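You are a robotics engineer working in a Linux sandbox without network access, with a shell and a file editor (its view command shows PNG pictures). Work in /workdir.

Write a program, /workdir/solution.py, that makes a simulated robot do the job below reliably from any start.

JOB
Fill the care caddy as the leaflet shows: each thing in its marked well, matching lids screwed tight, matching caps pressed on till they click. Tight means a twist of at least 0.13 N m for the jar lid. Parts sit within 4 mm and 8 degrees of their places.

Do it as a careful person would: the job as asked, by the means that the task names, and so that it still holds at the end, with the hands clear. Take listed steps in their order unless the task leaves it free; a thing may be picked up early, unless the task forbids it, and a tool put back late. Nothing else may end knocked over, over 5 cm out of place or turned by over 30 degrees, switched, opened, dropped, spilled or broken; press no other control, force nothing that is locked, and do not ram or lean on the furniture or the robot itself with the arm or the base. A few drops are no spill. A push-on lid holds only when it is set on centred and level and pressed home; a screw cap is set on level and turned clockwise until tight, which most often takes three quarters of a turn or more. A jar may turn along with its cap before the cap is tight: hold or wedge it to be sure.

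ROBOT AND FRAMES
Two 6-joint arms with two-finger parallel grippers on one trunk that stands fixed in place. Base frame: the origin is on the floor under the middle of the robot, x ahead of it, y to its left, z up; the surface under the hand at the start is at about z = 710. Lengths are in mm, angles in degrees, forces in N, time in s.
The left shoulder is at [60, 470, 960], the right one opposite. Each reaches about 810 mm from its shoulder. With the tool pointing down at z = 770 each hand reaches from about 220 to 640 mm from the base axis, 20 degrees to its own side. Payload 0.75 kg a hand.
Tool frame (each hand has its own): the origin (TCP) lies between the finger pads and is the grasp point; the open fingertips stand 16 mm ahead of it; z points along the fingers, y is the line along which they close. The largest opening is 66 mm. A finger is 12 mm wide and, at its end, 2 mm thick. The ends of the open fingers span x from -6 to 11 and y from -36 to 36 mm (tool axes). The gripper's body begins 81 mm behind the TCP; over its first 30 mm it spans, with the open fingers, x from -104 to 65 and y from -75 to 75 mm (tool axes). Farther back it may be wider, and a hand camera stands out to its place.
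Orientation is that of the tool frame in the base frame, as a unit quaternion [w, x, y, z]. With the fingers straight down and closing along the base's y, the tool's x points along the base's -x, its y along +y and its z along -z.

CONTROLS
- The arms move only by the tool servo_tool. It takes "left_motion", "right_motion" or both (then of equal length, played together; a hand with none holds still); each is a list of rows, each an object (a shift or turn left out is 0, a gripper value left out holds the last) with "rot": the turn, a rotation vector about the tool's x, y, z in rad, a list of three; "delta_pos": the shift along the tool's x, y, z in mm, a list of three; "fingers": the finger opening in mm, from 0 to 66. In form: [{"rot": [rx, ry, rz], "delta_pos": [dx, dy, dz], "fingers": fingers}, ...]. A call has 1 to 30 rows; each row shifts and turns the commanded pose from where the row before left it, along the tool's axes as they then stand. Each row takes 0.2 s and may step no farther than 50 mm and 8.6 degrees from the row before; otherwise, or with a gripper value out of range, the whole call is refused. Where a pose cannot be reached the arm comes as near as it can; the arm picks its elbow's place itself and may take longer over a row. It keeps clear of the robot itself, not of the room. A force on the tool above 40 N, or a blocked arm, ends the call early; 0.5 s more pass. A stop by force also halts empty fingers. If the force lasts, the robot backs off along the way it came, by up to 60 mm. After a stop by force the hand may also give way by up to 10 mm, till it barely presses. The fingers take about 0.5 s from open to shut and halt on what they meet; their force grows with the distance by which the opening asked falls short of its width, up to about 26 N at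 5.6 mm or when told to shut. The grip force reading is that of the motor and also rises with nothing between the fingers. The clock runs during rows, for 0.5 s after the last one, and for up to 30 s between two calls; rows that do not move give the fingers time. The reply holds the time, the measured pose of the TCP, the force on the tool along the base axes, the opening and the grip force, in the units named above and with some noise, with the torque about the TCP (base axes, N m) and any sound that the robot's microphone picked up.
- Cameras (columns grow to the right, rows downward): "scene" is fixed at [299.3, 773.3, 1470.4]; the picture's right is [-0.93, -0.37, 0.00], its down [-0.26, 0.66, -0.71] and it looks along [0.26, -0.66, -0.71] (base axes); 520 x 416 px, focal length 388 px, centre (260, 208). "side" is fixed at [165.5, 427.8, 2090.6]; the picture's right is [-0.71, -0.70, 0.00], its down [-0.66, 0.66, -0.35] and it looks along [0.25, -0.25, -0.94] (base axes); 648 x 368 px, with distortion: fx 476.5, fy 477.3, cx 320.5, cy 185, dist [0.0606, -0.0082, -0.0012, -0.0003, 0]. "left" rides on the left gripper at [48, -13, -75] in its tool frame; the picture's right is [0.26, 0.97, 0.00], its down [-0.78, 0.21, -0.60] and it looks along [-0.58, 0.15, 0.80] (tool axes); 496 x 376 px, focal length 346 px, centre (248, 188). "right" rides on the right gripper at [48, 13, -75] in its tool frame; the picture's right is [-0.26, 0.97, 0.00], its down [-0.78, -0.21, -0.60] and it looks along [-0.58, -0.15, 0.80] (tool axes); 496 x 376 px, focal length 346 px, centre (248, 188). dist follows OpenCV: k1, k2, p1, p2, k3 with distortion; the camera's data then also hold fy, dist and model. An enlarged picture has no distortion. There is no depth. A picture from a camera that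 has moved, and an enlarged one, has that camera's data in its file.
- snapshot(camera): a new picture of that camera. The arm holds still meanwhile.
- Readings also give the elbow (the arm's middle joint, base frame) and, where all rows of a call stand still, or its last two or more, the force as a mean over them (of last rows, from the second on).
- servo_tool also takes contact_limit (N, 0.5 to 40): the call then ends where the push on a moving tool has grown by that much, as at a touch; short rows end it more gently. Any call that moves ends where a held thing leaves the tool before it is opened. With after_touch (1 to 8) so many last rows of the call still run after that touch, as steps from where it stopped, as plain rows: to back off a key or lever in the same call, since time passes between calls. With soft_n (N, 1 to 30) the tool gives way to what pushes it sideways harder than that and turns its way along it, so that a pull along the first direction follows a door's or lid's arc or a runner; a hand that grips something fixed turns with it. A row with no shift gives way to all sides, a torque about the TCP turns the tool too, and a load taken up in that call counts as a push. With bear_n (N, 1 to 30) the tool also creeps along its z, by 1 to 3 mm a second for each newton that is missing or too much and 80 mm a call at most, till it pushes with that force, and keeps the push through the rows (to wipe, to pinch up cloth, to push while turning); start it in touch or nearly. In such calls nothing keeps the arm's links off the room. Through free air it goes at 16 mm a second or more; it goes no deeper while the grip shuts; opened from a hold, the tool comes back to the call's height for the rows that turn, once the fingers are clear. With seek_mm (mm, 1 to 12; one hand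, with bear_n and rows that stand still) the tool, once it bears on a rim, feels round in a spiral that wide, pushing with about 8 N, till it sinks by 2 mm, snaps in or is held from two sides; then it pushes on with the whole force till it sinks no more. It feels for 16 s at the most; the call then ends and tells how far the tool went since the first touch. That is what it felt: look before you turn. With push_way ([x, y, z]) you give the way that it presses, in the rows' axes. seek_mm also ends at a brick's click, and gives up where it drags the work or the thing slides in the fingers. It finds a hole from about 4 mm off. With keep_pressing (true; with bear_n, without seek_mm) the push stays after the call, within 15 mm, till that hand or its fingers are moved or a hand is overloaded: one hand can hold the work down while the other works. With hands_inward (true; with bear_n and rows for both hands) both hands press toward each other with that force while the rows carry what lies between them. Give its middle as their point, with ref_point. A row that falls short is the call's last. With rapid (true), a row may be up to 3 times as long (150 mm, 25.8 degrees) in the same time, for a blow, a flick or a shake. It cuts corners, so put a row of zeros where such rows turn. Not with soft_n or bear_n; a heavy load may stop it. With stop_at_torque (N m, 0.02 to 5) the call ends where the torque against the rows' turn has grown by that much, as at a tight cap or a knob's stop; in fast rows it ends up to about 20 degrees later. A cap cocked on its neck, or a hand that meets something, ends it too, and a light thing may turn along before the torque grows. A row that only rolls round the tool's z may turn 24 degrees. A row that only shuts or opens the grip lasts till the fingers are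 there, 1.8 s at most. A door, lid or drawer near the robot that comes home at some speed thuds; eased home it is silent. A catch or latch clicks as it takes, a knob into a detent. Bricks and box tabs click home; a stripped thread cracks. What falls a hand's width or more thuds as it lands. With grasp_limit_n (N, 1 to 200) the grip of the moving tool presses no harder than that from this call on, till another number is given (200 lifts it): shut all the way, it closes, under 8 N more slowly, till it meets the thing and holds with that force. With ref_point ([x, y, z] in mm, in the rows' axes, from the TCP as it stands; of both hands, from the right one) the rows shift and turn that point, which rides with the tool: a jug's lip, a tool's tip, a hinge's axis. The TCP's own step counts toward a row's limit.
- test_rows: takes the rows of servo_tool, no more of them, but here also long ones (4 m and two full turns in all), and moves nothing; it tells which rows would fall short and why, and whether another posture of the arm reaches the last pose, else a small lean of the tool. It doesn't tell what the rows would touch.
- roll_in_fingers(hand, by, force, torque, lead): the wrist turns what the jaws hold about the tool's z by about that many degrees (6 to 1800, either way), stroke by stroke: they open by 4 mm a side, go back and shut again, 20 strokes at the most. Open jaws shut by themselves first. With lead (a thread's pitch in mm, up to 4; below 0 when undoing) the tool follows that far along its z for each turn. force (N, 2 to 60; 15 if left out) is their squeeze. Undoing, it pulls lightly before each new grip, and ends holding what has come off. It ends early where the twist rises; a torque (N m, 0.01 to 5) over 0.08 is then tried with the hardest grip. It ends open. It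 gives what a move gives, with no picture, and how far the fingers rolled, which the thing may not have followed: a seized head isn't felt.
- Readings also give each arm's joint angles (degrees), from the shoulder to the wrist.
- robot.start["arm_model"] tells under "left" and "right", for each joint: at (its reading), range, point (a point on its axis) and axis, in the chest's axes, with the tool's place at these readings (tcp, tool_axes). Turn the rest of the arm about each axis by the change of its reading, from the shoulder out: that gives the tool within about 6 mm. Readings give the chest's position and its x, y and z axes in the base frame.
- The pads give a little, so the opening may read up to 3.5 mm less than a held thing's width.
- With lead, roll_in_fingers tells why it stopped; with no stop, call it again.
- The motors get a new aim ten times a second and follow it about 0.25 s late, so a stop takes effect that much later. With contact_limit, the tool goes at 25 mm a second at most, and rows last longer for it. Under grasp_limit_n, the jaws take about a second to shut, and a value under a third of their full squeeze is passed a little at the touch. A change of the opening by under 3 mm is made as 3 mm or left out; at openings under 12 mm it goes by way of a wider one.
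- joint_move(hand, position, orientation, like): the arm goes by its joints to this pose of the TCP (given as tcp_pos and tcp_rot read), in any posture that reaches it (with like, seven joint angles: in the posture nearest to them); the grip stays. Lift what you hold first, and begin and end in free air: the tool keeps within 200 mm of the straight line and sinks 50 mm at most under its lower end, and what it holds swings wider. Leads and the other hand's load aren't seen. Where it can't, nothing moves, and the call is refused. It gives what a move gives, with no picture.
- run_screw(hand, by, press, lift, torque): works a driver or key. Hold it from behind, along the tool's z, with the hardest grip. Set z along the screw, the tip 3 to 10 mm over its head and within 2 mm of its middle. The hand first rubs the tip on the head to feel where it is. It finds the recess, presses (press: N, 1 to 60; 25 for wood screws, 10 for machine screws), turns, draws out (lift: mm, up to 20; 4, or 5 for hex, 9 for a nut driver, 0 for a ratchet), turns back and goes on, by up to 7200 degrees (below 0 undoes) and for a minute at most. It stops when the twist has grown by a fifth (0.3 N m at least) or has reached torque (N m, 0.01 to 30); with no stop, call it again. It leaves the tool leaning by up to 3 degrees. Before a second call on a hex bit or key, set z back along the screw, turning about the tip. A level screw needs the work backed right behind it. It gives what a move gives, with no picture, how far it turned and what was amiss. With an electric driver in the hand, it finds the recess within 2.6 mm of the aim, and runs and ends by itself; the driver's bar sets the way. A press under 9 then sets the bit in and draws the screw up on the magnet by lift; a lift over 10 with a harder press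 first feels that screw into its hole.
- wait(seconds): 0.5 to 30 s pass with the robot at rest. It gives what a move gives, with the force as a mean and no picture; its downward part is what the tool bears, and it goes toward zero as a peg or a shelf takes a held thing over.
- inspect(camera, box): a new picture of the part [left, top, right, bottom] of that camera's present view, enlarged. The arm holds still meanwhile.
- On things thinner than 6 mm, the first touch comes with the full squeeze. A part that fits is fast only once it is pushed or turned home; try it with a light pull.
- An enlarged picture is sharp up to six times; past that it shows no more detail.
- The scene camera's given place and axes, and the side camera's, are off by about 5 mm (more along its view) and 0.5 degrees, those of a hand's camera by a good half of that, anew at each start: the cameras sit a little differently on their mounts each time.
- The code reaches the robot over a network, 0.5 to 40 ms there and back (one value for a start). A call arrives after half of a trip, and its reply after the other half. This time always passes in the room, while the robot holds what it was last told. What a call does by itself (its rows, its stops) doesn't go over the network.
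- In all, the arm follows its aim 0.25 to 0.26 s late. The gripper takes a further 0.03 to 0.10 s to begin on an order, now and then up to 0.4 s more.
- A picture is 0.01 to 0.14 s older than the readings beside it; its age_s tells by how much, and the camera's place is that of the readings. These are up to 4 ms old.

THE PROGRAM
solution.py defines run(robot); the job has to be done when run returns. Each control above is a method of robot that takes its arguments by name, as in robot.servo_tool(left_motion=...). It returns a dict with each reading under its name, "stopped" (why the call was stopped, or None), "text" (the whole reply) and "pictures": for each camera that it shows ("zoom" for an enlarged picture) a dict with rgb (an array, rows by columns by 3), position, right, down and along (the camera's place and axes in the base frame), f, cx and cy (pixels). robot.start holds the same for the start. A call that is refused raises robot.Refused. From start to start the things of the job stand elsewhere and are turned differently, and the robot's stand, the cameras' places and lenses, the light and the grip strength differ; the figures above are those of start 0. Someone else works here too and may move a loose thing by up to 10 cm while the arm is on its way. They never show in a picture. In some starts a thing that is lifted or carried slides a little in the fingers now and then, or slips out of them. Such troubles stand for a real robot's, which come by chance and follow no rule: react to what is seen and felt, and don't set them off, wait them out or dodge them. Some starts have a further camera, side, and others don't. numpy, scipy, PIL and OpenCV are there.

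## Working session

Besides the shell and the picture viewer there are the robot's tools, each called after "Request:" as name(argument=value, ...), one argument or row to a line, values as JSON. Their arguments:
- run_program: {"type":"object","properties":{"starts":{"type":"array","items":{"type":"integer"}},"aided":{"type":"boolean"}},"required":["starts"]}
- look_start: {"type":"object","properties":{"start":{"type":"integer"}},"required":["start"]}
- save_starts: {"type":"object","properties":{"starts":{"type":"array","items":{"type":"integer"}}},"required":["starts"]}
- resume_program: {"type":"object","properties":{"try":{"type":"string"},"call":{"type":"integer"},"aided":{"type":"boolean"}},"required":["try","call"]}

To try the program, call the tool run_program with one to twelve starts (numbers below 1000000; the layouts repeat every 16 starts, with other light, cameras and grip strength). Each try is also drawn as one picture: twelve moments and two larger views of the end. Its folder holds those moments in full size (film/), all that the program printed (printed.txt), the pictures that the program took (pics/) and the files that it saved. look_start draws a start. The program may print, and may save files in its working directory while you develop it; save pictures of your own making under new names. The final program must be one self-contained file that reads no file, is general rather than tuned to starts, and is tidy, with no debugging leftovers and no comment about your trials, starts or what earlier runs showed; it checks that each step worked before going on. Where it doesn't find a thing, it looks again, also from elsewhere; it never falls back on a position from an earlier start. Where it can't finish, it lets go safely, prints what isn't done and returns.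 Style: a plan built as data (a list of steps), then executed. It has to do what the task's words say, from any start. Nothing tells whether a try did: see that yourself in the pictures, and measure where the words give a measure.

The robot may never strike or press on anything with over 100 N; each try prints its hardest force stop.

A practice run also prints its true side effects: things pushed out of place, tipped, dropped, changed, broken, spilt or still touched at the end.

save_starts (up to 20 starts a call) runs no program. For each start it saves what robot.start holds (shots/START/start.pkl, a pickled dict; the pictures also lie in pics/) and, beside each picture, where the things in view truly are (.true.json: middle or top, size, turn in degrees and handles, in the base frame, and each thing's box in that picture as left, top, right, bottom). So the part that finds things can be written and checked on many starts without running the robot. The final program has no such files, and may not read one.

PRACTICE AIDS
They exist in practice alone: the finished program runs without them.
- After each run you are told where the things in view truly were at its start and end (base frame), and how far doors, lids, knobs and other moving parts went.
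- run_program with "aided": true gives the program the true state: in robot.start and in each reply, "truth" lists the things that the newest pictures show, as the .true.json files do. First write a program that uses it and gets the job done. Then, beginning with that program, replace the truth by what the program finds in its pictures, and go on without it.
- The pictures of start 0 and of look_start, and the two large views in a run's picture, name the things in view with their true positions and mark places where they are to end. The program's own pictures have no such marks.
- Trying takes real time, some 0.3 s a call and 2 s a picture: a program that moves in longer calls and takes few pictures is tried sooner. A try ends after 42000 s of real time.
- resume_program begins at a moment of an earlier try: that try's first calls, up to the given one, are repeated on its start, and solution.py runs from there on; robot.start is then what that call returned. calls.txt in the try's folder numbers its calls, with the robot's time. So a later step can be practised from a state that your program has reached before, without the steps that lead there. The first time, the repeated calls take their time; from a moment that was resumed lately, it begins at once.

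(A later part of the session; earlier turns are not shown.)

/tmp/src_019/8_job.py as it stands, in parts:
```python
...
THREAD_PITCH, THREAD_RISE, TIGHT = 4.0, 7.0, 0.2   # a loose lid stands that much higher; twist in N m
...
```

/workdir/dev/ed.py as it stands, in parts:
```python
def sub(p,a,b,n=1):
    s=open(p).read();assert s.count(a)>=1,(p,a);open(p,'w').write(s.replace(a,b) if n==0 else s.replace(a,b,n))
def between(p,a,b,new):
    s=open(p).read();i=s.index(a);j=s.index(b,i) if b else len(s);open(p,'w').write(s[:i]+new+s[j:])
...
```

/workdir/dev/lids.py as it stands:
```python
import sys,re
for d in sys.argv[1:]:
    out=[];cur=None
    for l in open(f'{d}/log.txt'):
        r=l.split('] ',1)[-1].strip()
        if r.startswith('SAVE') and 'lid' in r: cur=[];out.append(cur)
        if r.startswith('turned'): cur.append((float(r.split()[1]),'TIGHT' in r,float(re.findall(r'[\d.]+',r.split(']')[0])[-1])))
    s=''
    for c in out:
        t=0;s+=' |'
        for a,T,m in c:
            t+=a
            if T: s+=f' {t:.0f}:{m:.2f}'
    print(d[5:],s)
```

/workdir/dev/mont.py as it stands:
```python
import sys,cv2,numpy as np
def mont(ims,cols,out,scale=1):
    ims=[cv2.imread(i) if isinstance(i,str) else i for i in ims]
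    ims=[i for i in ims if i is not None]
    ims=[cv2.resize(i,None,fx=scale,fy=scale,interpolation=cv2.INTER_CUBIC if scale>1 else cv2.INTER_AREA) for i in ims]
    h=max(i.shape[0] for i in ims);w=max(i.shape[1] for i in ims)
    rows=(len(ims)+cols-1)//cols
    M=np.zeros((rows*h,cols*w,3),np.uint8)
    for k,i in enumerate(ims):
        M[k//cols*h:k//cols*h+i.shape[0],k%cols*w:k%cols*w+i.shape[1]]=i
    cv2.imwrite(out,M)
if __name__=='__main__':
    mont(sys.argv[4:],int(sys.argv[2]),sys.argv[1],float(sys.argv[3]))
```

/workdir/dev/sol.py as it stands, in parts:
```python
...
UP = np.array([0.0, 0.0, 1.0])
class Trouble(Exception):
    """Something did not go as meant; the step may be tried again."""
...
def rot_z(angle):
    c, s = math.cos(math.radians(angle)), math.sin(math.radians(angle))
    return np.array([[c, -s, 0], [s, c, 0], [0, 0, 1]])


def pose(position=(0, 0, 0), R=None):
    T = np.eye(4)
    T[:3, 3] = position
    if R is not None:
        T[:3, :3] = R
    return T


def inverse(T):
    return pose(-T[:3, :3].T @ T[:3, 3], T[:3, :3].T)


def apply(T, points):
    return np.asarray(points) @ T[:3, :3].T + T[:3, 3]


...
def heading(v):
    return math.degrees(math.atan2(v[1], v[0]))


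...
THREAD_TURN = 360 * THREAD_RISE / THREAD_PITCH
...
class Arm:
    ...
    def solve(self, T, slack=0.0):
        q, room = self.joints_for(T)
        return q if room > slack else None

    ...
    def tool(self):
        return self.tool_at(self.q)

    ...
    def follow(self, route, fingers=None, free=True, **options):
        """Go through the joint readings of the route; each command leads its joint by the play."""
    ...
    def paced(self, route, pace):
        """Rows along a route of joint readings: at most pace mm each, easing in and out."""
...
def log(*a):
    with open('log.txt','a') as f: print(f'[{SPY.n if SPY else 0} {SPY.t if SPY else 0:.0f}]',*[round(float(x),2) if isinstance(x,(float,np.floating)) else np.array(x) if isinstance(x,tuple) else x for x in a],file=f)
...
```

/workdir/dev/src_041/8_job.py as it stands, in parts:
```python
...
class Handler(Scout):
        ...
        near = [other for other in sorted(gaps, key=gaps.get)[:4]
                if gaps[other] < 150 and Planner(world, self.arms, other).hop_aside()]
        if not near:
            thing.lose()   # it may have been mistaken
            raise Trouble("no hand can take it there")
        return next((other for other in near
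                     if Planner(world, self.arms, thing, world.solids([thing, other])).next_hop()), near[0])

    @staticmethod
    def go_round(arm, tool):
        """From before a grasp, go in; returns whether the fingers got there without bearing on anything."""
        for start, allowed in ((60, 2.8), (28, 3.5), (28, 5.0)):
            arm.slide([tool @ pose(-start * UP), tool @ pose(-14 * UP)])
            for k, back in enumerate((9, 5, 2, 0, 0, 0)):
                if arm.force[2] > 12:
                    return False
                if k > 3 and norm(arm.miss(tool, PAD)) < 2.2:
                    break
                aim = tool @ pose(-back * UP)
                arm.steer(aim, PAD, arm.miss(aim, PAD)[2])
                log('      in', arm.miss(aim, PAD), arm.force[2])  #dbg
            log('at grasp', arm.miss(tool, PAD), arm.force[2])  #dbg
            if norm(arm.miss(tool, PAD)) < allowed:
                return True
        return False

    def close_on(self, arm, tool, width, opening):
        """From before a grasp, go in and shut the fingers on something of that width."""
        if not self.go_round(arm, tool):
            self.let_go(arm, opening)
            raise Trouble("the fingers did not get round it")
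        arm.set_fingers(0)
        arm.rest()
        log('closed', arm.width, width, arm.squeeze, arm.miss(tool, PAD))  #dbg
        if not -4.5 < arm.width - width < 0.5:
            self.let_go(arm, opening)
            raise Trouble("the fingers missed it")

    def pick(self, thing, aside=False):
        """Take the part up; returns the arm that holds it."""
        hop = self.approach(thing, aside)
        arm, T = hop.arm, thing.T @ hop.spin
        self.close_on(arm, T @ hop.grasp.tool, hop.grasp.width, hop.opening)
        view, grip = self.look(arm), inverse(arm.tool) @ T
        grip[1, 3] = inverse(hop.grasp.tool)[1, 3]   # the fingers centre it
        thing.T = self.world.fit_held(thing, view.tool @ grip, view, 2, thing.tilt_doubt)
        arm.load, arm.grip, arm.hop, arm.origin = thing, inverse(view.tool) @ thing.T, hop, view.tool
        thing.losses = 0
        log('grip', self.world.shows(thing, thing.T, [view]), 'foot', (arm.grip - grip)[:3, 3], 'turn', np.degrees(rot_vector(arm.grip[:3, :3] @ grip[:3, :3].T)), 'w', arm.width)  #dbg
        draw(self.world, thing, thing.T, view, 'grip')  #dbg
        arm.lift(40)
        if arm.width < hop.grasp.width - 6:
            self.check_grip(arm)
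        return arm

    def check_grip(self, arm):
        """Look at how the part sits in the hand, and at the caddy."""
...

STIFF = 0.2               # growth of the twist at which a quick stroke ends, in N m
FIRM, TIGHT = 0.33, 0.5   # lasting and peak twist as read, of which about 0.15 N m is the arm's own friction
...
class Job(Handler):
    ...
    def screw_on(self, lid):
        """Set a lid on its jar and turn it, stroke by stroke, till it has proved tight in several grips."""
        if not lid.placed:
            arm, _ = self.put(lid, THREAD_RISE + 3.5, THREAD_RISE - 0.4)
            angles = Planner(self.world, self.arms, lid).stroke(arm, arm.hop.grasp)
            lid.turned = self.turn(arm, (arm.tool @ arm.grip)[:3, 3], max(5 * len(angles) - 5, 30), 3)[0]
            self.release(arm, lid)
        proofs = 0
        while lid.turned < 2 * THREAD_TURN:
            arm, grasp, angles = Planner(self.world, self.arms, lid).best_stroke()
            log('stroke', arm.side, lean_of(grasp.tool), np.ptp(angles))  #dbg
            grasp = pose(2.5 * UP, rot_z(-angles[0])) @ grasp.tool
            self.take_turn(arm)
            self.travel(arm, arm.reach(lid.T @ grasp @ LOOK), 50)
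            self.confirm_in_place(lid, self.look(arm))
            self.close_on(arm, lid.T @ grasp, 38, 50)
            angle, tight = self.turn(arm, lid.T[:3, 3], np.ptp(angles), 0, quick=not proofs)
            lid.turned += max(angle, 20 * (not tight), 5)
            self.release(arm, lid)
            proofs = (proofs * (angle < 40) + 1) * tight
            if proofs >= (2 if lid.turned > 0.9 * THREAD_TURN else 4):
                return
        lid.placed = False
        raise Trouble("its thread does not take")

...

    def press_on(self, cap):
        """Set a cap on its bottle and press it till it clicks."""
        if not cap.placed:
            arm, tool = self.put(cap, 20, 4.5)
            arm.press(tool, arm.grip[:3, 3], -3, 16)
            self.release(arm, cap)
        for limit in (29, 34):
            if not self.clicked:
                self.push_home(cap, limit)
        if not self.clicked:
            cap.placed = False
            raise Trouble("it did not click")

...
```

Request:
run_program(
  starts=[257,258,259,260,261,262,263,264],
)

```text
start 257: the program ran to its end; ended at 2399 s after 1720 calls; force stops 0; side effects: none; picture: runs/041_start257/film.png
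truly, at the start (base frame, mm): care caddy middle [461.0, -13.0, 730.0], turned 175.0 degrees; cleaner bottle middle [591.0, 291.0, 763.0], turned 68.0 degrees; protector bottle middle [576.0, 141.0, 763.0], turned 39.0 degrees; freshener bottle middle [381.0, 167.0, 763.0], turned -173.0 degrees; paint dauber middle [600.0, -375.0, 755.0], turned -90.0 degrees; paint dauber middle [600.0, -265.0, 755.0], turned -90.0 degrees; paint dauber middle [600.0, -430.0, 755.0], turned -90.0 degrees; paint dauber middle [600.0, -320.0, 755.0], turned -90.0 degrees; soft sneaker brush middle [515.0, 408.0, 723.0], turned -13.0 degrees; medium sneaker brush middle [320.0, 354.0, 723.0], turned 97.0 degrees; stiff sneaker brush middle [354.0, 257.0, 734.0], turned -31.0 degrees; cream jar middle [509.0, -322.0, 738.0], turned -143.0 degrees; cream jar middle [602.0, -209.0, 738.0], turned 83.0 degrees; cream jar middle [239.0, -225.0, 732.0], turned -66.0 degrees; suede eraser middle [443.0, -352.0, 735.0], turned 53.0 degrees; spray cap middle [502.0, 300.0, 729.0], turned 58.0 degrees
truly, at the end (base frame, mm): care caddy middle [444.0, -18.0, 730.0], turned 172.0 degrees; cleaner bottle middle [561.0, -106.0, 771.0], turned 31.0 degrees; protector bottle middle [503.0, -98.0, 771.0], turned 67.0 degrees; freshener bottle middle [446.0, -89.0, 771.0], turned -85.0 degrees; paint dauber middle [396.0, -81.0, 763.0], turned -48.0 degrees; paint dauber middle [361.0, -76.0, 763.0], turned -59.0 degrees; paint dauber middle [325.0, -70.0, 763.0], turned -64.0 degrees; paint dauber middle [290.0, -65.0, 763.0], turned -63.0 degrees; soft sneaker brush middle [550.0, -42.0, 744.0], turned 172.0 degrees; medium sneaker brush middle [443.0, -26.0, 744.0], turned 172.0 degrees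; stiff sneaker brush middle [336.0, -10.0, 744.0], turned -8.0 degrees; cream jar middle [572.0, 16.0, 746.0], turned -101.0 degrees; cream jar middle [499.0, 26.0, 746.0], turned 169.0 degrees; cream jar middle [426.0, 37.0, 746.0], turned 169.0 degrees; suede eraser middle [340.0, 49.0, 743.0], turned 171.0 degrees; spray cap middle [561.0, -106.0, 811.0], turned -32.0 degrees
purple jar: the left arm was stopped: stopped in row 5 (left hand): the held thing left the tool; the commanded pose is now the measured one
purple jar: the right arm was stopped: stopped in row 6 (right hand): the held thing left the tool; the commanded pose is now the measured one
teal lid: it does not sit in its place
soft brush: the soft brush is not where it was
suede eraser: it does not sit in its place
suede eraser: it is stuck in its well
The caddy is filled.

start 258: the program ran to its end; ended at 1587 s after 1209 calls; force stops 0; side effects: none; picture: runs/041_start258/film.png
truly, at the start (base frame, mm): care caddy middle [514.0, 0.0, 730.0], turned -90.0 degrees; cleaner bottle middle [594.0, 300.0, 763.0], turned -90.0 degrees; protector bottle middle [476.0, 297.0, 763.0], turned -121.0 degrees; freshener bottle middle [574.0, 352.0, 763.0], turned -172.0 degrees; paint dauber middle [600.0, -325.0, 755.0], turned -90.0 degrees; paint dauber middle [562.0, -215.0, 755.0], turned -179.0 degrees; paint dauber middle [600.0, -380.0, 755.0], turned -90.0 degrees; paint dauber middle [524.0, -247.0, 755.0], turned 20.0 degrees; soft sneaker brush middle [437.0, 230.0, 736.0], turned 0.0 degrees; medium sneaker brush middle [457.0, 419.0, 735.0], turned -27.0 degrees; stiff sneaker brush middle [319.0, 275.0, 730.0], turned -133.0 degrees; cream jar middle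 [538.0, -300.0, 738.0], turned -90.0 degrees; cream jar middle [508.0, -376.0, 738.0], turned -143.0 degrees; cream jar middle [355.0, -102.0, 736.0], turned -177.0 degrees; suede eraser middle [461.0, -270.0, 735.0], turned 180.0 degrees; spray cap middle [527.0, 370.0, 729.0], turned -90.0 degrees
truly, at the end (base frame, mm): care caddy middle [516.0, -1.0, 730.0], turned -91.0 degrees; cleaner bottle middle [587.0, 125.0, 771.0], turned -74.0 degrees; protector bottle middle [587.0, 68.0, 771.0], turned -180.0 degrees; freshener bottle middle [586.0, 11.0, 771.0], turned 113.0 degrees; paint dauber middle [585.0, -40.0, 763.0], turned -41.0 degrees; paint dauber middle [585.0, -75.0, 763.0], turned -166.0 degrees; paint dauber middle [584.0, -112.0, 763.0], turned -62.0 degrees; paint dauber middle [584.0, -148.0, 763.0], turned 40.0 degrees; soft sneaker brush middle [526.0, 107.0, 744.0], turned -90.0 degrees; medium sneaker brush middle [525.0, -2.0, 744.0], turned 89.0 degrees; stiff sneaker brush middle [524.0, -108.0, 744.0], turned 89.0 degrees; cream jar middle [465.0, 122.0, 746.0], turned -94.0 degrees; cream jar middle [464.0, 48.0, 746.0], turned -4.0 degrees; cream jar middle [463.0, -26.0, 746.0], turned 86.0 degrees; suede eraser middle [462.0, -112.0, 743.0], turned -91.0 degrees; spray cap middle [587.0, 125.0, 811.0], turned -109.0 degrees
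purple jar: the purple jar is not where it was
The caddy is filled.

start 259: the program ran to its end; ended at 1703 s after 1320 calls; force stops 0; side effects: none; picture: runs/041_start259/film.png
truly, at the start (base frame, mm): care caddy middle [514.0, 50.0, 730.0], turned -90.0 degrees; cleaner bottle middle [617.0, 361.0, 763.0], turned -66.0 degrees; protector bottle middle [622.0, 291.0, 763.0], turned -83.0 degrees; freshener bottle middle [498.0, 535.0, 727.0], turned -176.0 degrees; paint dauber middle [617.0, -255.0, 755.0], turned 1.0 degrees; paint dauber middle [600.0, -165.0, 755.0], turned -90.0 degrees; paint dauber middle [600.0, -330.0, 755.0], turned -90.0 degrees; paint dauber middle [600.0, -220.0, 755.0], turned -90.0 degrees; soft sneaker brush middle [392.0, 276.0, 736.0], turned 65.0 degrees; medium sneaker brush middle [445.0, 491.0, 733.0], turned 89.0 degrees; stiff sneaker brush middle [411.0, 376.0, 736.0], turned 18.0 degrees; cream jar middle [538.0, -250.0, 738.0], turned -90.0 degrees; cream jar middle [507.0, -339.0, 738.0], turned -118.0 degrees; cream jar middle [354.0, -25.0, 737.0], turned -140.0 degrees; suede eraser middle [439.0, -423.0, 729.0], turned 94.0 degrees; spray cap middle [527.0, 420.0, 729.0], turned -90.0 degrees
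truly, at the end (base frame, mm): care caddy middle [516.0, 50.0, 730.0], turned -90.0 degrees; cleaner bottle middle [587.0, 177.0, 771.0], turned -84.0 degrees; protector bottle middle [587.0, 120.0, 771.0], turned -93.0 degrees; freshener bottle middle [585.0, 62.0, 771.0], turned 153.0 degrees; paint dauber middle [586.0, 12.0, 763.0], turned 8.0 degrees; paint dauber middle [586.0, -24.0, 763.0], turned -63.0 degrees; paint dauber middle [585.0, -60.0, 763.0], turned -57.0 degrees; paint dauber middle [585.0, -96.0, 763.0], turned -68.0 degrees; soft sneaker brush middle [526.0, 158.0, 744.0], turned 90.0 degrees; medium sneaker brush middle [524.0, 50.0, 744.0], turned -90.0 degrees; stiff sneaker brush middle [525.0, -58.0, 744.0], turned -91.0 degrees; cream jar middle [465.0, 173.0, 746.0], turned -3.0 degrees; cream jar middle [464.0, 99.0, 746.0], turned 87.0 degrees; cream jar middle [464.0, 25.0, 746.0], turned 176.0 degrees; suede eraser middle [463.0, -62.0, 743.0], turned 90.0 degrees; spray cap middle [587.0, 177.0, 811.0], turned -109.0 degrees
teal jar: the teal jar is not where it was
The caddy is filled.

start 260: the program ran to its end; ended at 1696 s after 1285 calls; force stops 0; side effects: none; picture: runs/041_start260/film.png
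truly, at the start (base frame, mm): care caddy middle [514.0, 150.0, 730.0], turned -90.0 degrees; cleaner bottle middle [594.0, 450.0, 763.0], turned -90.0 degrees; protector bottle middle [620.0, 369.0, 763.0], turned 104.0 degrees; freshener bottle middle [594.0, 520.0, 763.0], turned -90.0 degrees; paint dauber middle [556.0, -65.0, 755.0], turned -104.0 degrees; paint dauber middle [600.0, -65.0, 755.0], turned -90.0 degrees; paint dauber middle [600.0, -230.0, 755.0], turned -90.0 degrees; paint dauber middle [600.0, -120.0, 755.0], turned -90.0 degrees; soft sneaker brush middle [398.0, 377.0, 736.0], turned 87.0 degrees; medium sneaker brush middle [388.0, 605.0, 723.0], turned 164.0 degrees; stiff sneaker brush middle [342.0, 487.0, 733.0], turned 123.0 degrees; cream jar middle [538.0, -150.0, 738.0], turned -90.0 degrees; cream jar middle [538.0, -225.0, 738.0], turned -90.0 degrees; cream jar middle [351.0, 74.0, 736.0], turned 11.0 degrees; suede eraser middle [494.0, -97.0, 735.0], turned 173.0 degrees; spray cap middle [520.0, 569.0, 727.0], turned -31.0 degrees
truly, at the end (base frame, mm): care caddy middle [516.0, 148.0, 730.0], turned -91.0 degrees; cleaner bottle middle [588.0, 275.0, 771.0], turned -102.0 degrees; protector bottle middle [587.0, 217.0, 771.0], turned 103.0 degrees; freshener bottle middle [587.0, 159.0, 771.0], turned -148.0 degrees; paint dauber middle [587.0, 109.0, 763.0], turned -43.0 degrees; paint dauber middle [587.0, 73.0, 763.0], turned -68.0 degrees; paint dauber middle [585.0, 38.0, 763.0], turned -120.0 degrees; paint dauber middle [585.0, 2.0, 763.0], turned -100.0 degrees; soft sneaker brush middle [527.0, 256.0, 744.0], turned 89.0 degrees; medium sneaker brush middle [526.0, 148.0, 744.0], turned -91.0 degrees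; stiff sneaker brush middle [525.0, 40.0, 744.0], turned -91.0 degrees; cream jar middle [466.0, 271.0, 746.0], turned -4.0 degrees; cream jar middle [465.0, 197.0, 746.0], turned -4.0 degrees; cream jar middle [464.0, 123.0, 746.0], turned -4.0 degrees; suede eraser middle [464.0, 36.0, 743.0], turned -91.0 degrees; spray cap middle [588.0, 275.0, 811.0], turned -145.0 degrees
medium brush: the fingers did not get round it
medium brush: the medium brush is not where it was
The caddy is filled.

start 261: the program ran to its end; ended at 1829 s after 1336 calls; force stops 0; side effects: none; picture: runs/041_start261/film.png
truly, at the start (base frame, mm): care caddy middle [514.0, 150.0, 730.0], turned -90.0 degrees; cleaner bottle middle [594.0, 450.0, 763.0], turned -90.0 degrees; protector bottle middle [609.0, 375.0, 763.0], turned 114.0 degrees; freshener bottle middle [594.0, 520.0, 763.0], turned -90.0 degrees; paint dauber middle [600.0, -175.0, 755.0], turned -90.0 degrees; paint dauber middle [609.0, -76.0, 755.0], turned -141.0 degrees; paint dauber middle [600.0, -230.0, 755.0], turned -90.0 degrees; paint dauber middle [600.0, -120.0, 755.0], turned -90.0 degrees; soft sneaker brush middle [421.0, 375.0, 736.0], turned 114.0 degrees; medium sneaker brush middle [397.0, 587.0, 733.0], turned 51.0 degrees; stiff sneaker brush middle [371.0, 463.0, 736.0], turned 152.0 degrees; cream jar middle [538.0, -150.0, 738.0], turned -90.0 degrees; cream jar middle [538.0, -225.0, 738.0], turned -90.0 degrees; cream jar middle [538.0, -75.0, 738.0], turned -90.0 degrees; suede eraser middle [395.0, -192.0, 735.0], turned 29.0 degrees; spray cap middle [527.0, 545.0, 729.0], turned -22.0 degrees
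truly, at the end (base frame, mm): care caddy middle [517.0, 148.0, 730.0], turned -91.0 degrees; cleaner bottle middle [588.0, 276.0, 771.0], turned -115.0 degrees; protector bottle middle [589.0, 217.0, 771.0], turned 103.0 degrees; freshener bottle middle [588.0, 159.0, 771.0], turned -147.0 degrees; paint dauber middle [587.0, 110.0, 763.0], turned -24.0 degrees; paint dauber middle [587.0, 73.0, 763.0], turned -120.0 degrees; paint dauber middle [586.0, 38.0, 763.0], turned -9.0 degrees; paint dauber middle [586.0, 2.0, 763.0], turned -63.0 degrees; soft sneaker brush middle [527.0, 257.0, 744.0], turned 90.0 degrees; medium sneaker brush middle [527.0, 149.0, 744.0], turned 89.0 degrees; stiff sneaker brush middle [526.0, 40.0, 744.0], turned -90.0 degrees; cream jar middle [467.0, 271.0, 746.0], turned -4.0 degrees; cream jar middle [466.0, 197.0, 746.0], turned -4.0 degrees; cream jar middle [465.0, 123.0, 746.0], turned -4.0 degrees; suede eraser middle [465.0, 38.0, 743.0], turned -91.0 degrees; spray cap middle [588.0, 276.0, 811.0], turned -53.0 degrees
teal jar: the teal jar is not where it was
medium brush: the left arm was stopped: stopped in row 5 (left hand): the held thing left the tool; the commanded pose is now the measured one
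medium brush: the left arm was stopped: stopped in row 5 (left hand): the held thing left the tool; the commanded pose is now the measured one
The caddy is filled.

start 262: the program ran to its end; ended at 1611 s after 1202 calls; force stops 0; side effects: none; picture: runs/041_start262/film.png
truly, at the start (base frame, mm): care caddy middle [514.0, 0.0, 730.0], turned -90.0 degrees; cleaner bottle middle [377.0, 68.0, 763.0], turned 178.0 degrees; protector bottle middle [469.0, 290.0, 763.0], turned -46.0 degrees; freshener bottle middle [594.0, 370.0, 763.0], turned -90.0 degrees; paint dauber middle [589.0, -261.0, 755.0], turned 95.0 degrees; paint dauber middle [627.0, -274.0, 755.0], turned 88.0 degrees; paint dauber middle [600.0, -380.0, 755.0], turned -90.0 degrees; paint dauber middle [550.0, -245.0, 755.0], turned 100.0 degrees; soft sneaker brush middle [437.0, 230.0, 736.0], turned 0.0 degrees; medium sneaker brush middle [414.0, 434.0, 734.0], turned 106.0 degrees; stiff sneaker brush middle [382.0, 297.0, 736.0], turned 159.0 degrees; cream jar middle [538.0, -300.0, 738.0], turned -90.0 degrees; cream jar middle [504.0, -419.0, 737.0], turned 71.0 degrees; cream jar middle [349.0, -7.0, 736.0], turned -42.0 degrees; suede eraser middle [372.0, -246.0, 735.0], turned 67.0 degrees; spray cap middle [490.0, 427.0, 723.0], turned 52.0 degrees
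truly, at the end (base frame, mm): care caddy middle [515.0, 0.0, 730.0], turned -90.0 degrees; cleaner bottle middle [587.0, 127.0, 771.0], turned -153.0 degrees; protector bottle middle [586.0, 69.0, 771.0], turned 25.0 degrees; freshener bottle middle [586.0, 11.0, 771.0], turned -18.0 degrees; paint dauber middle [585.0, -38.0, 763.0], turned 154.0 degrees; paint dauber middle [585.0, -74.0, 763.0], turned 128.0 degrees; paint dauber middle [585.0, -110.0, 763.0], turned -52.0 degrees; paint dauber middle [585.0, -146.0, 763.0], turned 123.0 degrees; soft sneaker brush middle [525.0, 108.0, 744.0], turned -90.0 degrees; medium sneaker brush middle [524.0, 1.0, 744.0], turned -90.0 degrees; stiff sneaker brush middle [524.0, -108.0, 744.0], turned 90.0 degrees; cream jar middle [464.0, 123.0, 746.0], turned -94.0 degrees; cream jar middle [463.0, 49.0, 746.0], turned -94.0 degrees; cream jar middle [463.0, -25.0, 746.0], turned -3.0 degrees; suede eraser middle [462.0, -112.0, 743.0], turned 89.0 degrees; spray cap middle [587.0, 127.0, 811.0], turned 102.0 degrees
purple lid: the left arm cannot reach there
medium brush: the fingers missed it
medium brush: the medium brush is not where it was
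The caddy is filled.

start 263: the program ran to its end; ended at 1630 s after 1214 calls; force stops 0; side effects: none; picture: runs/041_start263/film.png
truly, at the start (base frame, mm): care caddy middle [514.0, 0.0, 730.0], turned -90.0 degrees; cleaner bottle middle [594.0, 300.0, 763.0], turned -90.0 degrees; protector bottle middle [655.0, -83.0, 757.0], turned 180.0 degrees; freshener bottle middle [594.0, 370.0, 763.0], turned -90.0 degrees; paint dauber middle [600.0, -325.0, 755.0], turned -90.0 degrees; paint dauber middle [602.0, -198.0, 755.0], turned -7.0 degrees; paint dauber middle [511.0, -335.0, 755.0], turned 100.0 degrees; paint dauber middle [611.0, -273.0, 755.0], turned 117.0 degrees; soft sneaker brush middle [412.0, 225.0, 736.0], turned 9.0 degrees; medium sneaker brush middle [447.0, 458.0, 730.0], turned -52.0 degrees; stiff sneaker brush middle [336.0, 338.0, 733.0], turned 37.0 degrees; cream jar middle [520.0, -263.0, 738.0], turned -2.0 degrees; cream jar middle [518.0, -427.0, 736.0], turned -12.0 degrees; cream jar middle [454.0, -219.0, 738.0], turned -114.0 degrees; suede eraser middle [373.0, -372.0, 735.0], turned -141.0 degrees; spray cap middle [527.0, 370.0, 729.0], turned -90.0 degrees
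truly, at the end (base frame, mm): care caddy middle [512.0, 0.0, 730.0], turned -91.0 degrees; cleaner bottle middle [586.0, 126.0, 771.0], turned -112.0 degrees; protector bottle middle [584.0, 67.0, 771.0], turned 46.0 degrees; freshener bottle middle [583.0, 10.0, 771.0], turned -16.0 degrees; paint dauber middle [581.0, -39.0, 763.0], turned -83.0 degrees; paint dauber middle [581.0, -76.0, 763.0], turned 5.0 degrees; paint dauber middle [580.0, -112.0, 763.0], turned 128.0 degrees; paint dauber middle [579.0, -147.0, 763.0], turned 162.0 degrees; soft sneaker brush middle [524.0, 107.0, 744.0], turned -91.0 degrees; medium sneaker brush middle [522.0, 0.0, 744.0], turned 89.0 degrees; stiff sneaker brush middle [520.0, -109.0, 744.0], turned -91.0 degrees; cream jar middle [463.0, 123.0, 746.0], turned 86.0 degrees; cream jar middle [461.0, 49.0, 746.0], turned 177.0 degrees; cream jar middle [460.0, -25.0, 746.0], turned -94.0 degrees; suede eraser middle [457.0, -112.0, 743.0], turned -91.0 degrees; spray cap middle [586.0, 126.0, 811.0], turned -105.0 degrees
The caddy is filled.

start 264: the program ran to its end; ended at 1587 s after 1222 calls; force stops 0; side effects: none; picture: runs/041_start264/film.png
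truly, at the start (base frame, mm): care caddy middle [514.0, 50.0, 730.0], turned -90.0 degrees; cleaner bottle middle [466.0, 406.0, 763.0], turned -24.0 degrees; protector bottle middle [549.0, 347.0, 763.0], turned -144.0 degrees; freshener bottle middle [594.0, 420.0, 763.0], turned -90.0 degrees; paint dauber middle [600.0, -275.0, 755.0], turned -90.0 degrees; paint dauber middle [600.0, -165.0, 755.0], turned -90.0 degrees; paint dauber middle [600.0, -330.0, 755.0], turned -90.0 degrees; paint dauber middle [593.0, -201.0, 755.0], turned -5.0 degrees; soft sneaker brush middle [419.0, 274.0, 736.0], turned -149.0 degrees; medium sneaker brush middle [339.0, 369.0, 733.0], turned -29.0 degrees; stiff sneaker brush middle [437.0, 350.0, 736.0], turned 0.0 degrees; cream jar middle [538.0, -250.0, 738.0], turned -90.0 degrees; cream jar middle [538.0, -325.0, 738.0], turned -90.0 degrees; cream jar middle [525.0, -168.0, 738.0], turned 111.0 degrees; suede eraser middle [433.0, -380.0, 732.0], turned -93.0 degrees; spray cap middle [532.0, 448.0, 729.0], turned 21.0 degrees
truly, at the end (base frame, mm): care caddy middle [516.0, 49.0, 730.0], turned -90.0 degrees; cleaner bottle middle [587.0, 177.0, 771.0], turned -41.0 degrees; protector bottle middle [586.0, 119.0, 771.0], turned -141.0 degrees; freshener bottle middle [586.0, 60.0, 771.0], turned -102.0 degrees; paint dauber middle [586.0, 12.0, 763.0], turned -27.0 degrees; paint dauber middle [586.0, -25.0, 763.0], turned -30.0 degrees; paint dauber middle [585.0, -60.0, 763.0], turned -68.0 degrees; paint dauber middle [586.0, -97.0, 763.0], turned 12.0 degrees; soft sneaker brush middle [526.0, 157.0, 744.0], turned 90.0 degrees; medium sneaker brush middle [526.0, 49.0, 744.0], turned 90.0 degrees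; stiff sneaker brush middle [525.0, -59.0, 744.0], turned -90.0 degrees; cream jar middle [464.0, 172.0, 746.0], turned -3.0 degrees; cream jar middle [464.0, 98.0, 746.0], turned -93.0 degrees; cream jar middle [464.0, 24.0, 746.0], turned 177.0 degrees; suede eraser middle [463.0, -62.0, 743.0], turned 89.0 degrees; spray cap middle [587.0, 177.0, 811.0], turned -12.0 degrees
The caddy is filled.
```

```bash
cd /workdir; python3 dev/lids.py runs/041_*; for r in runs/041_*; do echo -n "$(grep -c "snap" $r/log.txt)/$(grep -c thud $r/log.txt) "; done; echo; python3 dev/st.py runs/041_start257 runs/041_start260 runs/041_start262 | cut -c1-150
```

```text
041_start257  | 707:0.53 730:0.45 | 762:0.00 804:0.56 808:0.59 | 549:0.60 571:0.56
041_start258  | 557:0.63 559:0.56 | 552:0.62 557:0.56 | 552:0.50 554:0.51
041_start259  | 544:0.66 545:0.58 | 553:0.51 555:0.79 | 554:0.53 557:0.52
041_start260  | 554:0.57 557:0.54 | 549:0.72 552:0.58 | 547:0.64 554:0.61
041_start261  | 552:0.58 554:0.51 | 570:0.63 577:0.53 | 557:0.52 569:0.57
041_start262  | 550:0.71 551:0.52 | 550:0.60 552:0.61 | 554:0.65 556:0.70
041_start263  | 545:0.73 547:0.68 | 560:0.65 571:0.59 | 564:0.71 565:0.87
041_start264  | 549:0.53 555:0.51 | 558:0.59 570:0.56 | 636:0.56 652:0.64
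3/0 3/0 3/0 3/0 3/0 3/0 3/0 3/0 
== runs/041_start257
[135 195] None | find stiff brush 0.28 [353.64 254.21 733.66] [-0.1 -0.08 0.99]
[191 314] purple jar left 39.95 | STOPPED servo_tool stopped in row 5 (left hand): the held thing left the tool; the commanded pose is now the measure
[191 314] purple jar left 39.95 | TROUBLE purple jar the left arm was stopped: stopped in row 5 (left hand): the held thing left the tool; the command
[219 354] purple jar right 0.04 | STOPPED servo_tool stopped in row 6 (right hand): the held thing left the tool; the commanded pose is now the measur
[219 354] purple jar right 0.04 | TROUBLE purple jar the right arm was stopped: stopped in row 6 (right hand): the held thing left the tool; the comma
[277 429] purple jar right 44.91 | grip 0.62 foot [-1.55 -0.17 2.49] turn [0.18 1.27 0.23] w 39.3
[304 466] purple jar left 39.99 | grip 0.43 foot [0.69 0.32 3.84] turn [-0.63 -3.52 0.21] w 39.3
[357 540] yellow jar right -24.99 | check yellow jar 0.73 [0.82 0.83] [-13.28 -54.79 0.14] [ 0.02 0.03 -3.58]
[402 590] purple lid right -40.0 | grip 0.72 foot [-0.75 -0.7 4.04] turn [0.1 0.01 0.25] w 36.1
[419 607] purple lid right -40.0 | stuck off [-0.79 1.31 6.39] rot [-0.02 0.62 0.34] F [-8.3 -6.3 9.4]
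[774 1157] teal lid right -25.0 | STOPPED servo_tool stopped in row 27 (left hand): the held thing left the tool; the commanded pose is now the measur
[779 1162] teal lid right -25.0 | caddy None 25 [104 83] [434.79 -13.43 175.28]
[779 1162] teal lid right -25.0 | in place teal lid 0.01 [0.01 0.41] [ 0.65 -0.3 4.05] 0.16
[779 1162] teal lid right -25.0 | TROUBLE teal lid it does not sit in its place
[786 1171] teal lid right -25.0 | caddy True 3 [879. 774. 19.84] [439.09 -22.06 172.33]
[822 1213] teal lid right -25.0 | at grasp [-0.63 2.56 -2.85] 2.4
[995 1471] soft brush left -40.02 | check soft brush 0.1 [0.12 0.75] [-4. 3.51 -0.16] [-0. -0.02 16.22]
[995 1471] soft brush left -40.02 | TROUBLE soft brush the soft brush is not where it was
[1153 1719] suede eraser right -10.01 | grip 0.51 foot [-4.77 -0.44 3.01] turn [ 0.13 -6.04 0.17] w 20.3
[1156 1722] suede eraser right -10.01 | grip 0.57 foot [-1.42 0.03 4.96] turn [ 0. -0.21 -0.18] w 20.3
[1173 1737] suede eraser right -10.01 | in place suede eraser 0.13 [0.15 0.81] [0.38 0.94 0.17] 0.46
[1173 1737] suede eraser right -10.01 | TROUBLE suede eraser it does not sit in its place
[1196 1771] suede eraser right -10.01 | TROUBLE suede eraser it is stuck in its well
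[1212 1787] suede eraser left 0.0 | grip 0.07 foot [-0.3 0.1 -0.35] turn [ 0.01 -0. -0.16] w 20.3
[1216 1791] suede eraser left 0.0 | grip 0.37 foot [-16.16 0.29 19.74] turn [ -0.44 -34.92 -0.2 ] w 20.3
[1231 1810] suede eraser left 0.0 | check suede eraser 0.74 [0.83 0.84] [ 6.86 -6.34 -0.47] [ 0.05 -0. 0.75]
[1280 1868] white dauber right 4.99 | grip 0.46 foot [ 0.5 0.02 16.72] turn [-0.05 -0.87 0. ] w 21.3
[1471 2096] protector bottle left 45.05 | grip 0.56 foot [ 3.39 -0.21 2.09] turn [ 0.13 0.75 -0.14] w 32.0
== runs/041_start260
[236 334] teal jar left 5.06 | at grasp [-0.45 0.47 -3.49] -0.3
[308 405] purple lid left -15.0 | grip 0.74 foot [-1.61 0.29 2.12] turn [-0.18 0. -0.08] w 36.7
[394 549] teal lid left -30.0 | grip 0.56 foot [-0.7 0.25 3.55] turn [0.09 0.01 0.02] w 36.3
[630 922] medium brush left 45.0 | check medium brush 0.23 [0.49 0.18] [-3.49 0.85 -1.86] [ 0.03 0.06 -0.8 ]
[635 929] medium brush left 45.0 | TROUBLE medium brush the fingers did not get round it
[642 946] medium brush left 45.07 | check medium brush 0.01 [0.03 0.13] [ 0.76 -0.49 -0.02] [-0.02 -0.02 0.67]
[642 946] medium brush left 45.07 | TROUBLE medium brush the medium brush is not where it was
[688 1023] medium brush left 55.07 | check medium brush 0.51 [0.57 0.84] [ 1.01 3.97 -0.77] [ 0.02 -0.02 -2.21]
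[934 1328] red dauber right 50.01 | grip 0.48 foot [-0.39 0.64 -2.86] turn [-0.37 1.26 0.45] w 21.1
[977 1376] blue dauber right 40.0 | stuck off [ 0.54 1.88 21.6 ] rot [0.13 0.03 0.11] F [-2.7 -1.5 9.8]
[995 1390] blue dauber right 40.0 | stuck off [-0.43 0.62 21.46] rot [-0.05 0.06 0.06] F [-1. -2. 6.2]
[1239 1643] pink cap left 15.0 | stuck off [-0.03 -0.62 9.69] rot [ 0.07 0.12 -0.01] F [-6.1 2.6 8.5]
== runs/041_start262
[288 413] purple lid left -25.01 | TROUBLE purple lid the left arm cannot reach there
[423 647] teal lid right -13.13 | at grasp [-2.78 3.42 -5.15] -1.8
[530 803] yellow lid right 5.0 | at grasp [-1.85 -0.86 -4.1 ] -1.4
[579 867] yellow lid right 5.0 | at grasp [-0.63 1.4 -3.84] -0.3
[586 873] yellow lid right 5.0 | at grasp [-0.87 -1.71 -4.75] -2.6
[647 951] medium brush left 24.71 | TROUBLE medium brush the fingers missed it
[654 958] medium brush left 25.54 | check medium brush 0.13 [0.19 0.52] [17.12 85.5 35.35] [-169.67 -44.88 1.22]
[654 958] medium brush left 25.54 | TROUBLE medium brush the medium brush is not where it was
[1093 1496] orange cap left 20.0 | stuck off [-1.49 -0.15 9.34] rot [0.08 0.47 0. ] F [-13.6 11.2 8.3]
```

```bash
cd /workdir; grep -E "SAVE .* lid|turned|stroke|lowered|in place .* lid|closed" runs/041_start257/log.txt | awk -F'[][ ]' '$2>=380 && $2<=850' | sed -E 's/ rot \[[^]]*\]//; s/ lag \[[^]]*\]//; s/  +/ /g' | cut -c1-150 | grep -v "in place" ; echo; grep -E "SAVE .* lid|turned|stroke|lowered|in place .* lid" runs/041_start264/log.txt | awk '/SAVE .* yellow lid/{c=1} c' | sed -E 's/ rot \[[^]]*\]//; s/ lag \[[^]]*\]//; s/  +/ /g' | cut -c1-150 | head -22
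```

```text
[385 569] lowered off [ 0.03 1.18 -0.1 ] F [-2.6 -4.3 6.8] M [-0.23 0.21 0.2 ] w 39.5
[390 574] SAVE 390 purple lid
[400 589] closed 36.1 38 21.2 [ 0.9 0.97 -0.13]
[432 618] lowered off [0.29 1.37 2.58] F [-7.6 -6.3 6.8] M [-0.05 -0.1 -0.02] w 36.1
[433 621] turned 15.08 of 30 M [0.02 0.03 0.08] F [ 7.9 7.1 -3. ] off [1.41 1.95 0.38] 36.1
[438 626] stroke left 30.0 70
[450 647] closed 36.4 38 20.9 [1.59 0.01 1.14]
[451 652] turned 70.29 of 70 M [ 0.03 -0.1 0.15] F [-16.3 10.9 3.9] off [-0.18 0.76 -0.89] 36.4
[456 657] stroke left 35.0 75
[466 673] closed 37.2 38 20.7 [0.1 0.36 0.27]
[467 679] turned 74.92 of 75 M [ 0.04 -0.1 0.15] F [-14.9 9.1 4.1] off [ 0.04 0.53 -0.66] 37.2
[472 684] stroke left 35.0 75
[482 700] closed 36.1 38 21.0 [ 0.34 0.69 -1.6 ]
[483 708] turned 75.06 of 75 M [ 0.12 -0.15 0.12] F [-15.3 10.8 4.4] off [ 0.11 0.25 -0.96] 36.1
[488 713] stroke left 35.0 75
[500 730] closed 37.2 38 21.0 [ 0.22 -0.22 0.43]
[501 737] turned 74.97 of 75 M [ 0.01 -0.13 0.12] F [-13.8 9.1 1.8] off [ 0.22 0.51 -0.63] 37.2
[506 742] stroke left 35.0 75
[516 758] closed 36.1 38 20.9 [ 1.37 -0.07 0.94]
[517 763] turned 74.96 of 75 M [-0.01 -0.06 0.14] F [-14.9 9.7 3.6] off [ 0.44 0.31 -0.78] 36.1
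[522 768] stroke left 35.0 75
[532 784] closed 37.2 38 20.5 [-0.23 -0.04 0.39]
[533 791] turned 74.93 of 75 M [-0.02 -0.15 0.12] F [-12.4 7.8 3. ] off [-0.19 0.77 -0.94] 37.2
[538 797] stroke left 35.0 75
[550 814] closed 36.1 38 21.4 [ 1.67 -0.4 0.09]
[551 819] turned 74.52 of 75 M [-0.02 -0.28 0.29] F [-14.1 8.4 2.3] off [ 0.67 1.3 -0.47] 36.1
[556 824] stroke left 35.0 75
[566 840] closed 37.2 38 21.4 [-0.12 -0.26 -0.44]
[567 845] turned 75.07 of 75 M [ 0.01 -0.06 0.24] F [-13.7 8.4 3.4] off [0.14 0.53 0.13] 37.2
[572 850] stroke left 35.0 75
[582 866] closed 36.4 38 21.5 [ 1.13 -0.51 0.71]
[583 872] turned 74.47 of 75 M [ 0.01 -0.01 0.32] F [-13.2 7.7 3.9] off [ 0.44 -0.35 -0.34] 37.2
[588 878] stroke left 30.0 70
[598 893] closed 36.9 38 21.0 [0.1 0.04 0.25]
[614 905] turned 22.79 of 70 TIGHT [0.3 0.19 0.41 0.38 0.37 0.23 0.35 0.28 0.22 0.23 0.16 0.13 0.28 0.45 0.53] F [ 12. -13.4 -4.3] off [ 1.83 -0.6 -1.
[619 911] stroke left 30.0 70
[629 922] closed 36.9 38 21.0 [ 1.16 -0.42 -1.14]
[645 934] turned 23.23 of 70 TIGHT [0.45 0.45 0.41 0.43 0.35 0.31 0.38 0.28 0.25 0.2 0.21 0.16 0.16 0.29 0.46 0.45] F [ 11.8 -14.4 -6.4] off [ 1.32 -0
[650 940] SAVE 650 teal lid
[661 957] closed 36.7 38 21.2 [ 0.89 -0.47 -1.22]
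[675 973] lowered off [1.29 2.22 4.17] F [3.8 3.3 7.2] M [-0.02 -0.07 -0.03] w 36.4
[676 977] turned 25.25 of 30 M [0.03 0.01 0.09] F [1.2 1.4 0.1] off [ 0.77 -0.04 0.54] 36.4
[681 982] stroke left 20.0 140
[693 1003] closed 36.4 38 21.2 [ 1.4 0.24 -0.74]
[694 1010] turned 139.83 of 140 M [0.03 0. 0.17] F [-15.6 11.6 3.9] off [ 0.21 -0.13 -1.22] 36.4
[699 1015] stroke left 20.0 140
[709 1031] closed 36.9 38 20.6 [ 1.15 -0.21 -1.44]
[710 1040] turned 139.62 of 140 M [ 0.07 -0.1 0.12] F [-5.5 3.2 2.1] off [ 0.69 -0. -1.34] 36.9
[715 1046] stroke left 20.0 140
[725 1061] closed 36.9 38 20.7 [-0.77 -0.08 -1.15]
[726 1069] turned 139.35 of 140 M [-0.07 -0.07 0.16] F [-14.7 11. 3.5] off [-0.3 0.78 -1.26] 36.9
[731 1074] stroke left 20.0 140
[741 1090] closed 36.1 38 20.7 [-0.51 0.12 -1.83]
[742 1098] turned 139.1 of 140 M [-0.13 0.01 0.54] F [-16.3 11.6 2.9] off [-1.24 -1.24 -0.12] 36.9
[747 1103] stroke left 20.0 140
[757 1118] closed 36.9 38 20.9 [ 0.38 0.96 -0.26]
[758 1127] turned 139.56 of 140 M [-0.07 -0.1 0.54] F [-16.3 9.8 1.5] off [-3.03 -5.04 -1.32] 36.7
[763 1132] stroke left 20.0 140
[773 1148] closed 36.9 38 20.8 [0.32 0.86 0.25]
[774 1157] turned 39.45 of 140 TIGHT [0.0] slipping
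[792 1177] stroke left 20.0 115
[802 1190] closed 36.9 38 20.7 [ 0.37 -0.45 -1.37]
[807 1196] turned 41.77 of 115 TIGHT [0.2 0.18 0.5 0.56] F [ 6.4 -10. 0.3] off [-0.79 -0.14 -0.19] 36.7
[812 1202] stroke left 20.0 115
[829 1220] closed 36.1 38 21.0 [-0.45 -0.25 -0.05]
[832 1222] turned 3.7 of 115 TIGHT [0.19 0.46 0.59] F [ 12. -16.6 -3.1] off [ 0.24 0.08 -0.07] 36.4
[837 1228] SAVE 837 yellow lid
[848 1247] closed 36.9 38 21.4 [ 1.01 -1.68 0.52]

[519 754] SAVE 519 yellow lid
[545 791] lowered off [0.6 1.02 4.86] F [-17.1 -19.1 11.4] M [ 0.08 0.06 -0.02] w 36.8
[546 795] turned 59.85 of 60 M [0.06 0. 0.17] F [-15.9 -20.3 7.2] off [ 1.01 -0.17 -0.22] 36.2
[551 801] in place yellow lid 0.6 [0.63 0.93] [-0.28 0.07 5.3 ] 0.32
[551 801] stroke left 10.0 145
[555 812] in place yellow lid 0.55 [0.59 0.9 ] [0.01 0.33 4.99] 0.26
[564 830] turned 144.8 of 145 M [ 0.02 -0.08 0.12] F [-18.2 16.2 1.2] off [ 0.01 -0.71 0.08] 36.5
[569 835] in place yellow lid 0.51 [0.53 0.94] [ 0.67 -0.21 4.1 ] 0.29
[569 835] stroke left 10.0 145
[572 843] in place yellow lid 0.55 [0.59 0.9 ] [ 0.78 -0.56 3.21] 0.07
[581 859] turned 144.34 of 145 M [-0.14 -0.02 0.18] F [-16.8 15.4 1.2] off [ 0.47 -0.31 -1.21] 36.0
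[586 865] in place yellow lid 0.52 [0.54 0.93] [ 0.52 -1.1 1.86] 0.33
[586 865] stroke left 10.0 145
[589 873] in place yellow lid 0.48 [0.51 0.91] [ 0.58 -0.72 2.19] 0.18
[597 886] turned 144.22 of 145 M [-0.12 -0.13 0.13] F [-15.7 13.4 2.2] off [ 1.11 -0.55 -1.11] 36.5
[602 892] in place yellow lid 0.5 [0.52 0.94] [ 0.09 -0.29 1.07] 0.14
[602 892] stroke left 10.0 145
[605 900] in place yellow lid 0.51 [0.54 0.91] [ 0.21 -0.21 1.13] 0.03
[615 919] turned 142.33 of 145 TIGHT [0.21 0.56] F [-13.1 10.4 5.7] off [-1.01 -0.63 -0.84] 36.5
[620 924] in place yellow lid 0.53 [0.56 0.93] [0.94 1.1 2.57] 0.44
[620 924] stroke left 10.0 145
[623 932] in place yellow lid 0.5 [0.53 0.9 ] [-0.08 0.09 0.42] 0.1
```

```bash
cd /workdir; python3 - <<'E'
import sys; sys.path.insert(0,'dev')
from ed import *
between(J,"    @staticmethod\n    def turn(","    def press_on(",'''    @staticmethod
    def turn(arm, axis, angle, drop, loose):
        """Turn a gripped lid clockwise along its thread; returns how far it went freely and whether it is tight.

        As far as it should still be loose it is turned at one go; from there on the twist is read after each step.
        """
        start, firm = arm.tool, []
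        twists = []  #dbg

        def went():
            return (20 - heading((arm.tool[:3, :3] @ start[:3, :3].T)[:, 0])) % 360 - 20

        def route(step, last):
            tools = (pose(axis - (drop + THREAD_PITCH * part / 360) * UP, rot_z(-part)) @ pose(-axis) @ start
                     for part in np.arange(went() + step, last, step))
            return list(takewhile(lambda q: q is not None, (arm.solve(tool, -2) for tool in tools)))

        ahead = route(5, min(angle, loose) + 2)
        if ahead and not arm.follow(arm.paced(ahead, 8), free=False, stop_at_torque=STIFF):
            if "left the tool" in arm.stopped:   # the pads have been slipping round it
                log('turned', max(went() - 90, 0), 'of', angle, 'TIGHT [0.0] slipping')  #dbg
                return max(went() - 90, 0), True
            if "torque" not in arm.stopped:
                raise Trouble(f"the {arm.side} arm was stopped: {arm.stopped}")
            log('   stiff at', went())  #dbg
        elif angle <= loose:
            log('turned', went(), 'of', angle, 'M', arm.moment, 'F', arm.force, 'off', apply(arm.tool @ inverse(start), axis) - axis, arm.width)  #dbg
            return went(), False
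        for q in route(2, angle + 8):
            if not arm.follow([q], free=False):
                break
            twists.append(arm.moment[2])  #dbg
            if arm.moment[2] > FIRM:
                firm.append(went())
            if arm.moment[2] > TIGHT or len(firm) > 4:
                log('turned', firm[0], 'of', angle, 'TIGHT', np.array(twists), 'F', arm.force, 'off', apply(arm.tool @ inverse(start), axis) - axis, arm.width)  #dbg
                return firm[0], True
        log('turned', went(), 'of', angle, 'SLACK', np.array(twists), 'F', arm.force, 'off', apply(arm.tool @ inverse(start), axis) - axis, arm.width)  #dbg
        return went(), False

''')
sub(J,"self.turn(arm, lid.T[:3, 3], np.ptp(angles), 0, quick=not proofs)","self.turn(arm, lid.T[:3, 3], np.ptp(angles), 0, 0 if proofs else LOOSE - lid.turned)")
sub(J,"max(5 * len(angles) - 5, 30), 3)[0]","max(5 * len(angles) - 5, 30), 3, LOOSE)[0]")
sub(J,"(2 if lid.turned > 0.9 * THREAD_TURN else 4)","(2 if lid.turned > LOOSE else 4)")
sub(J,"STIFF = 0.2 ","LOOSE = 0.92 * THREAD_TURN   # how far a lid turns, at the least, before it is tight\nSTIFF = 0.2 ")
E
grep -n "^LOOSE" -A4 src/8_job.py; grep -n "" runs/041_start257/log.txt | awk -F'[][ ]' '$2>=1150 && $2<=1231' | grep -v "travel\|caddy\|  in \[" | sed -E 's/ rot \[[^]]*\]//; s/ lag \[[^]]*\]//; s/  +/ /g' | cut -d: -f2- | cut -c1-130 | head -48; d=runs/041_start257/d; python3 dev/mont.py v/a.png 3 0.9 $d/1156_grip.jpg $d/1173_place.jpg $(ls $d/118*_place.jpg | head -1) $(ls $d/120*_check.jpg | head -1) $d/1212_grip.jpg $d/1216_grip.jpg
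```

```text
239:LOOSE = 0.92 * THREAD_TURN   # how far a lid turns, at the least, before it is tight
240-STIFF = 0.2               # growth of the twist at which a quick stroke ends, in N m
241-FIRM, TIGHT = 0.33, 0.5   # lasting and peak twist as read, of which about 0.15 N m is the arm's own friction
242-DRAW = np.array([-50.0, 0, 0])   # the way of the fingers when they draw the caddy; it follows by less
243-
[1153 1719] held [0.51 0.51 0.31 0.46]
[1153 1719] grip 0.51 foot [-4.77 -0.44 3.01] turn [ 0.13 -6.04 0.17] w 20.3
[1156 1722] held [0.43 0.57 0.48 0.5 ]
[1156 1722] grip 0.57 foot [-1.42 0.03 4.96] turn [ 0. -0.21 -0.18] w 20.3
[1159 1724] held [0.74 0.61 0.59 0.51]
[1159 1724] grip 0.61 foot [-0.09 0.02 0.01] turn [ 0.02 -0.13 0.05] w 20.3
[1161 1726] sink [ 0.83 1.31 29.97] 3.2 2.6
[1162 1727] sink [ 0.87 -0.28 26.09] 2.2 2.6
[1163 1728] sink [ 0.69 -1.73 21.53] 2.0 2.6
[1164 1728] sink [ 0.35 -2.37 15.99] 2.4 2.6
[1165 1729] sink [ 2.97 1.61 15.52] 5.4 2.6
[1166 1730] sink [ 2.77 0.9 13.06] 2.5 2.6
[1167 1731] sink [ 1.02 1.08 10.59] 5.8 2.6
[1168 1731] sink [-0.17 1.37 9.7 ] 7.8 2.6
[1168 1731] lowered off [-0.17 1.37 9.7 ] F [-3. -5. 7.8] M [-0.05 -0.37 -0.02] w 20.3
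[1173 1737] in place suede eraser 0.13 [0.15 0.81] [0.38 0.94 0.17] 0.46
[1173 1737] TROUBLE suede eraser it does not sit in its place
[1188 1762] in place suede eraser 0.36 [0.37 0.95] [0.03 0.37 0.36] 0.19
[1191 1766] sink [-0.31 -0.22 12.52] 3.4 4.1
[1192 1767] sink [ 0.23 0.03 11.34] 7.7 4.1
[1193 1768] press [ 0.66 -0.07 11.01] [-4.1 3. 9.9] False
[1194 1769] press [ 1. -0.3 10.8] [-0.3 0. 12.8] False
[1194 1769] pushed suede eraser 10.8 [-0.3 0. 12.8] False
[1196 1771] TROUBLE suede eraser it is stuck in its well
[1200 1776] hop suede eraser left lean 0.0 open 42.0 None 2.17
[1203 1779] check suede eraser 0.44 [0.47 0.91] [0.17 1.34 0.14] [-0. -0. 0.48]
[1208 1784] at grasp [ 0.83 -0.39 0.71] 3.2
[1210 1786] closed 20.3 22 21.2 [ 0.87 -0.94 0.5 ]
[1212 1787] grip 0.07 foot [-0.3 0.1 -0.35] turn [ 0.01 -0. -0.16] w 20.3
[1216 1791] held [0.23 0.37 0.37 0.18]
[1216 1791] grip 0.37 foot [-16.16 0.29 19.74] turn [ -0.44 -34.92 -0.2 ] w 20.3
[1219 1798] held [0.57 0.38 0.45 0.42]
[1219 1798] grip 0.45 foot [0.13 1.42 0.1 ] turn [-1.02 0.24 0.43] w 20.3
[1221 1801] sink [ 1.38 -1.02 9.7 ] 4.0 3.1
[1222 1802] sink [ 2.34 -1.7 6.84] 2.2 3.1
[1223 1802] sink [1.38 0.17 2.1 ] 2.4 3.1
[1224 1803] sink [ 0.1 0.75 -2.22] 2.6 3.1
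[1225 1804] sink [ 0.92 -0.11 -5.51] 1.9 3.1
[1226 1805] sink [ 0.52 0.61 -10.17] 2.3 3.1
[1226 1805] set down off [ 0.62 0.58 -10.17] F [0.7 0.5 2.3] M [ 0.01 0.03 -0.05] w 20.3
[1231 1810] check suede eraser 0.74 [0.83 0.84] [ 6.86 -6.34 -0.47] [ 0.05 -0. 0.75]
[1231 1810] hop suede eraser left lean -5.02 open 42.0 None 2.09
```

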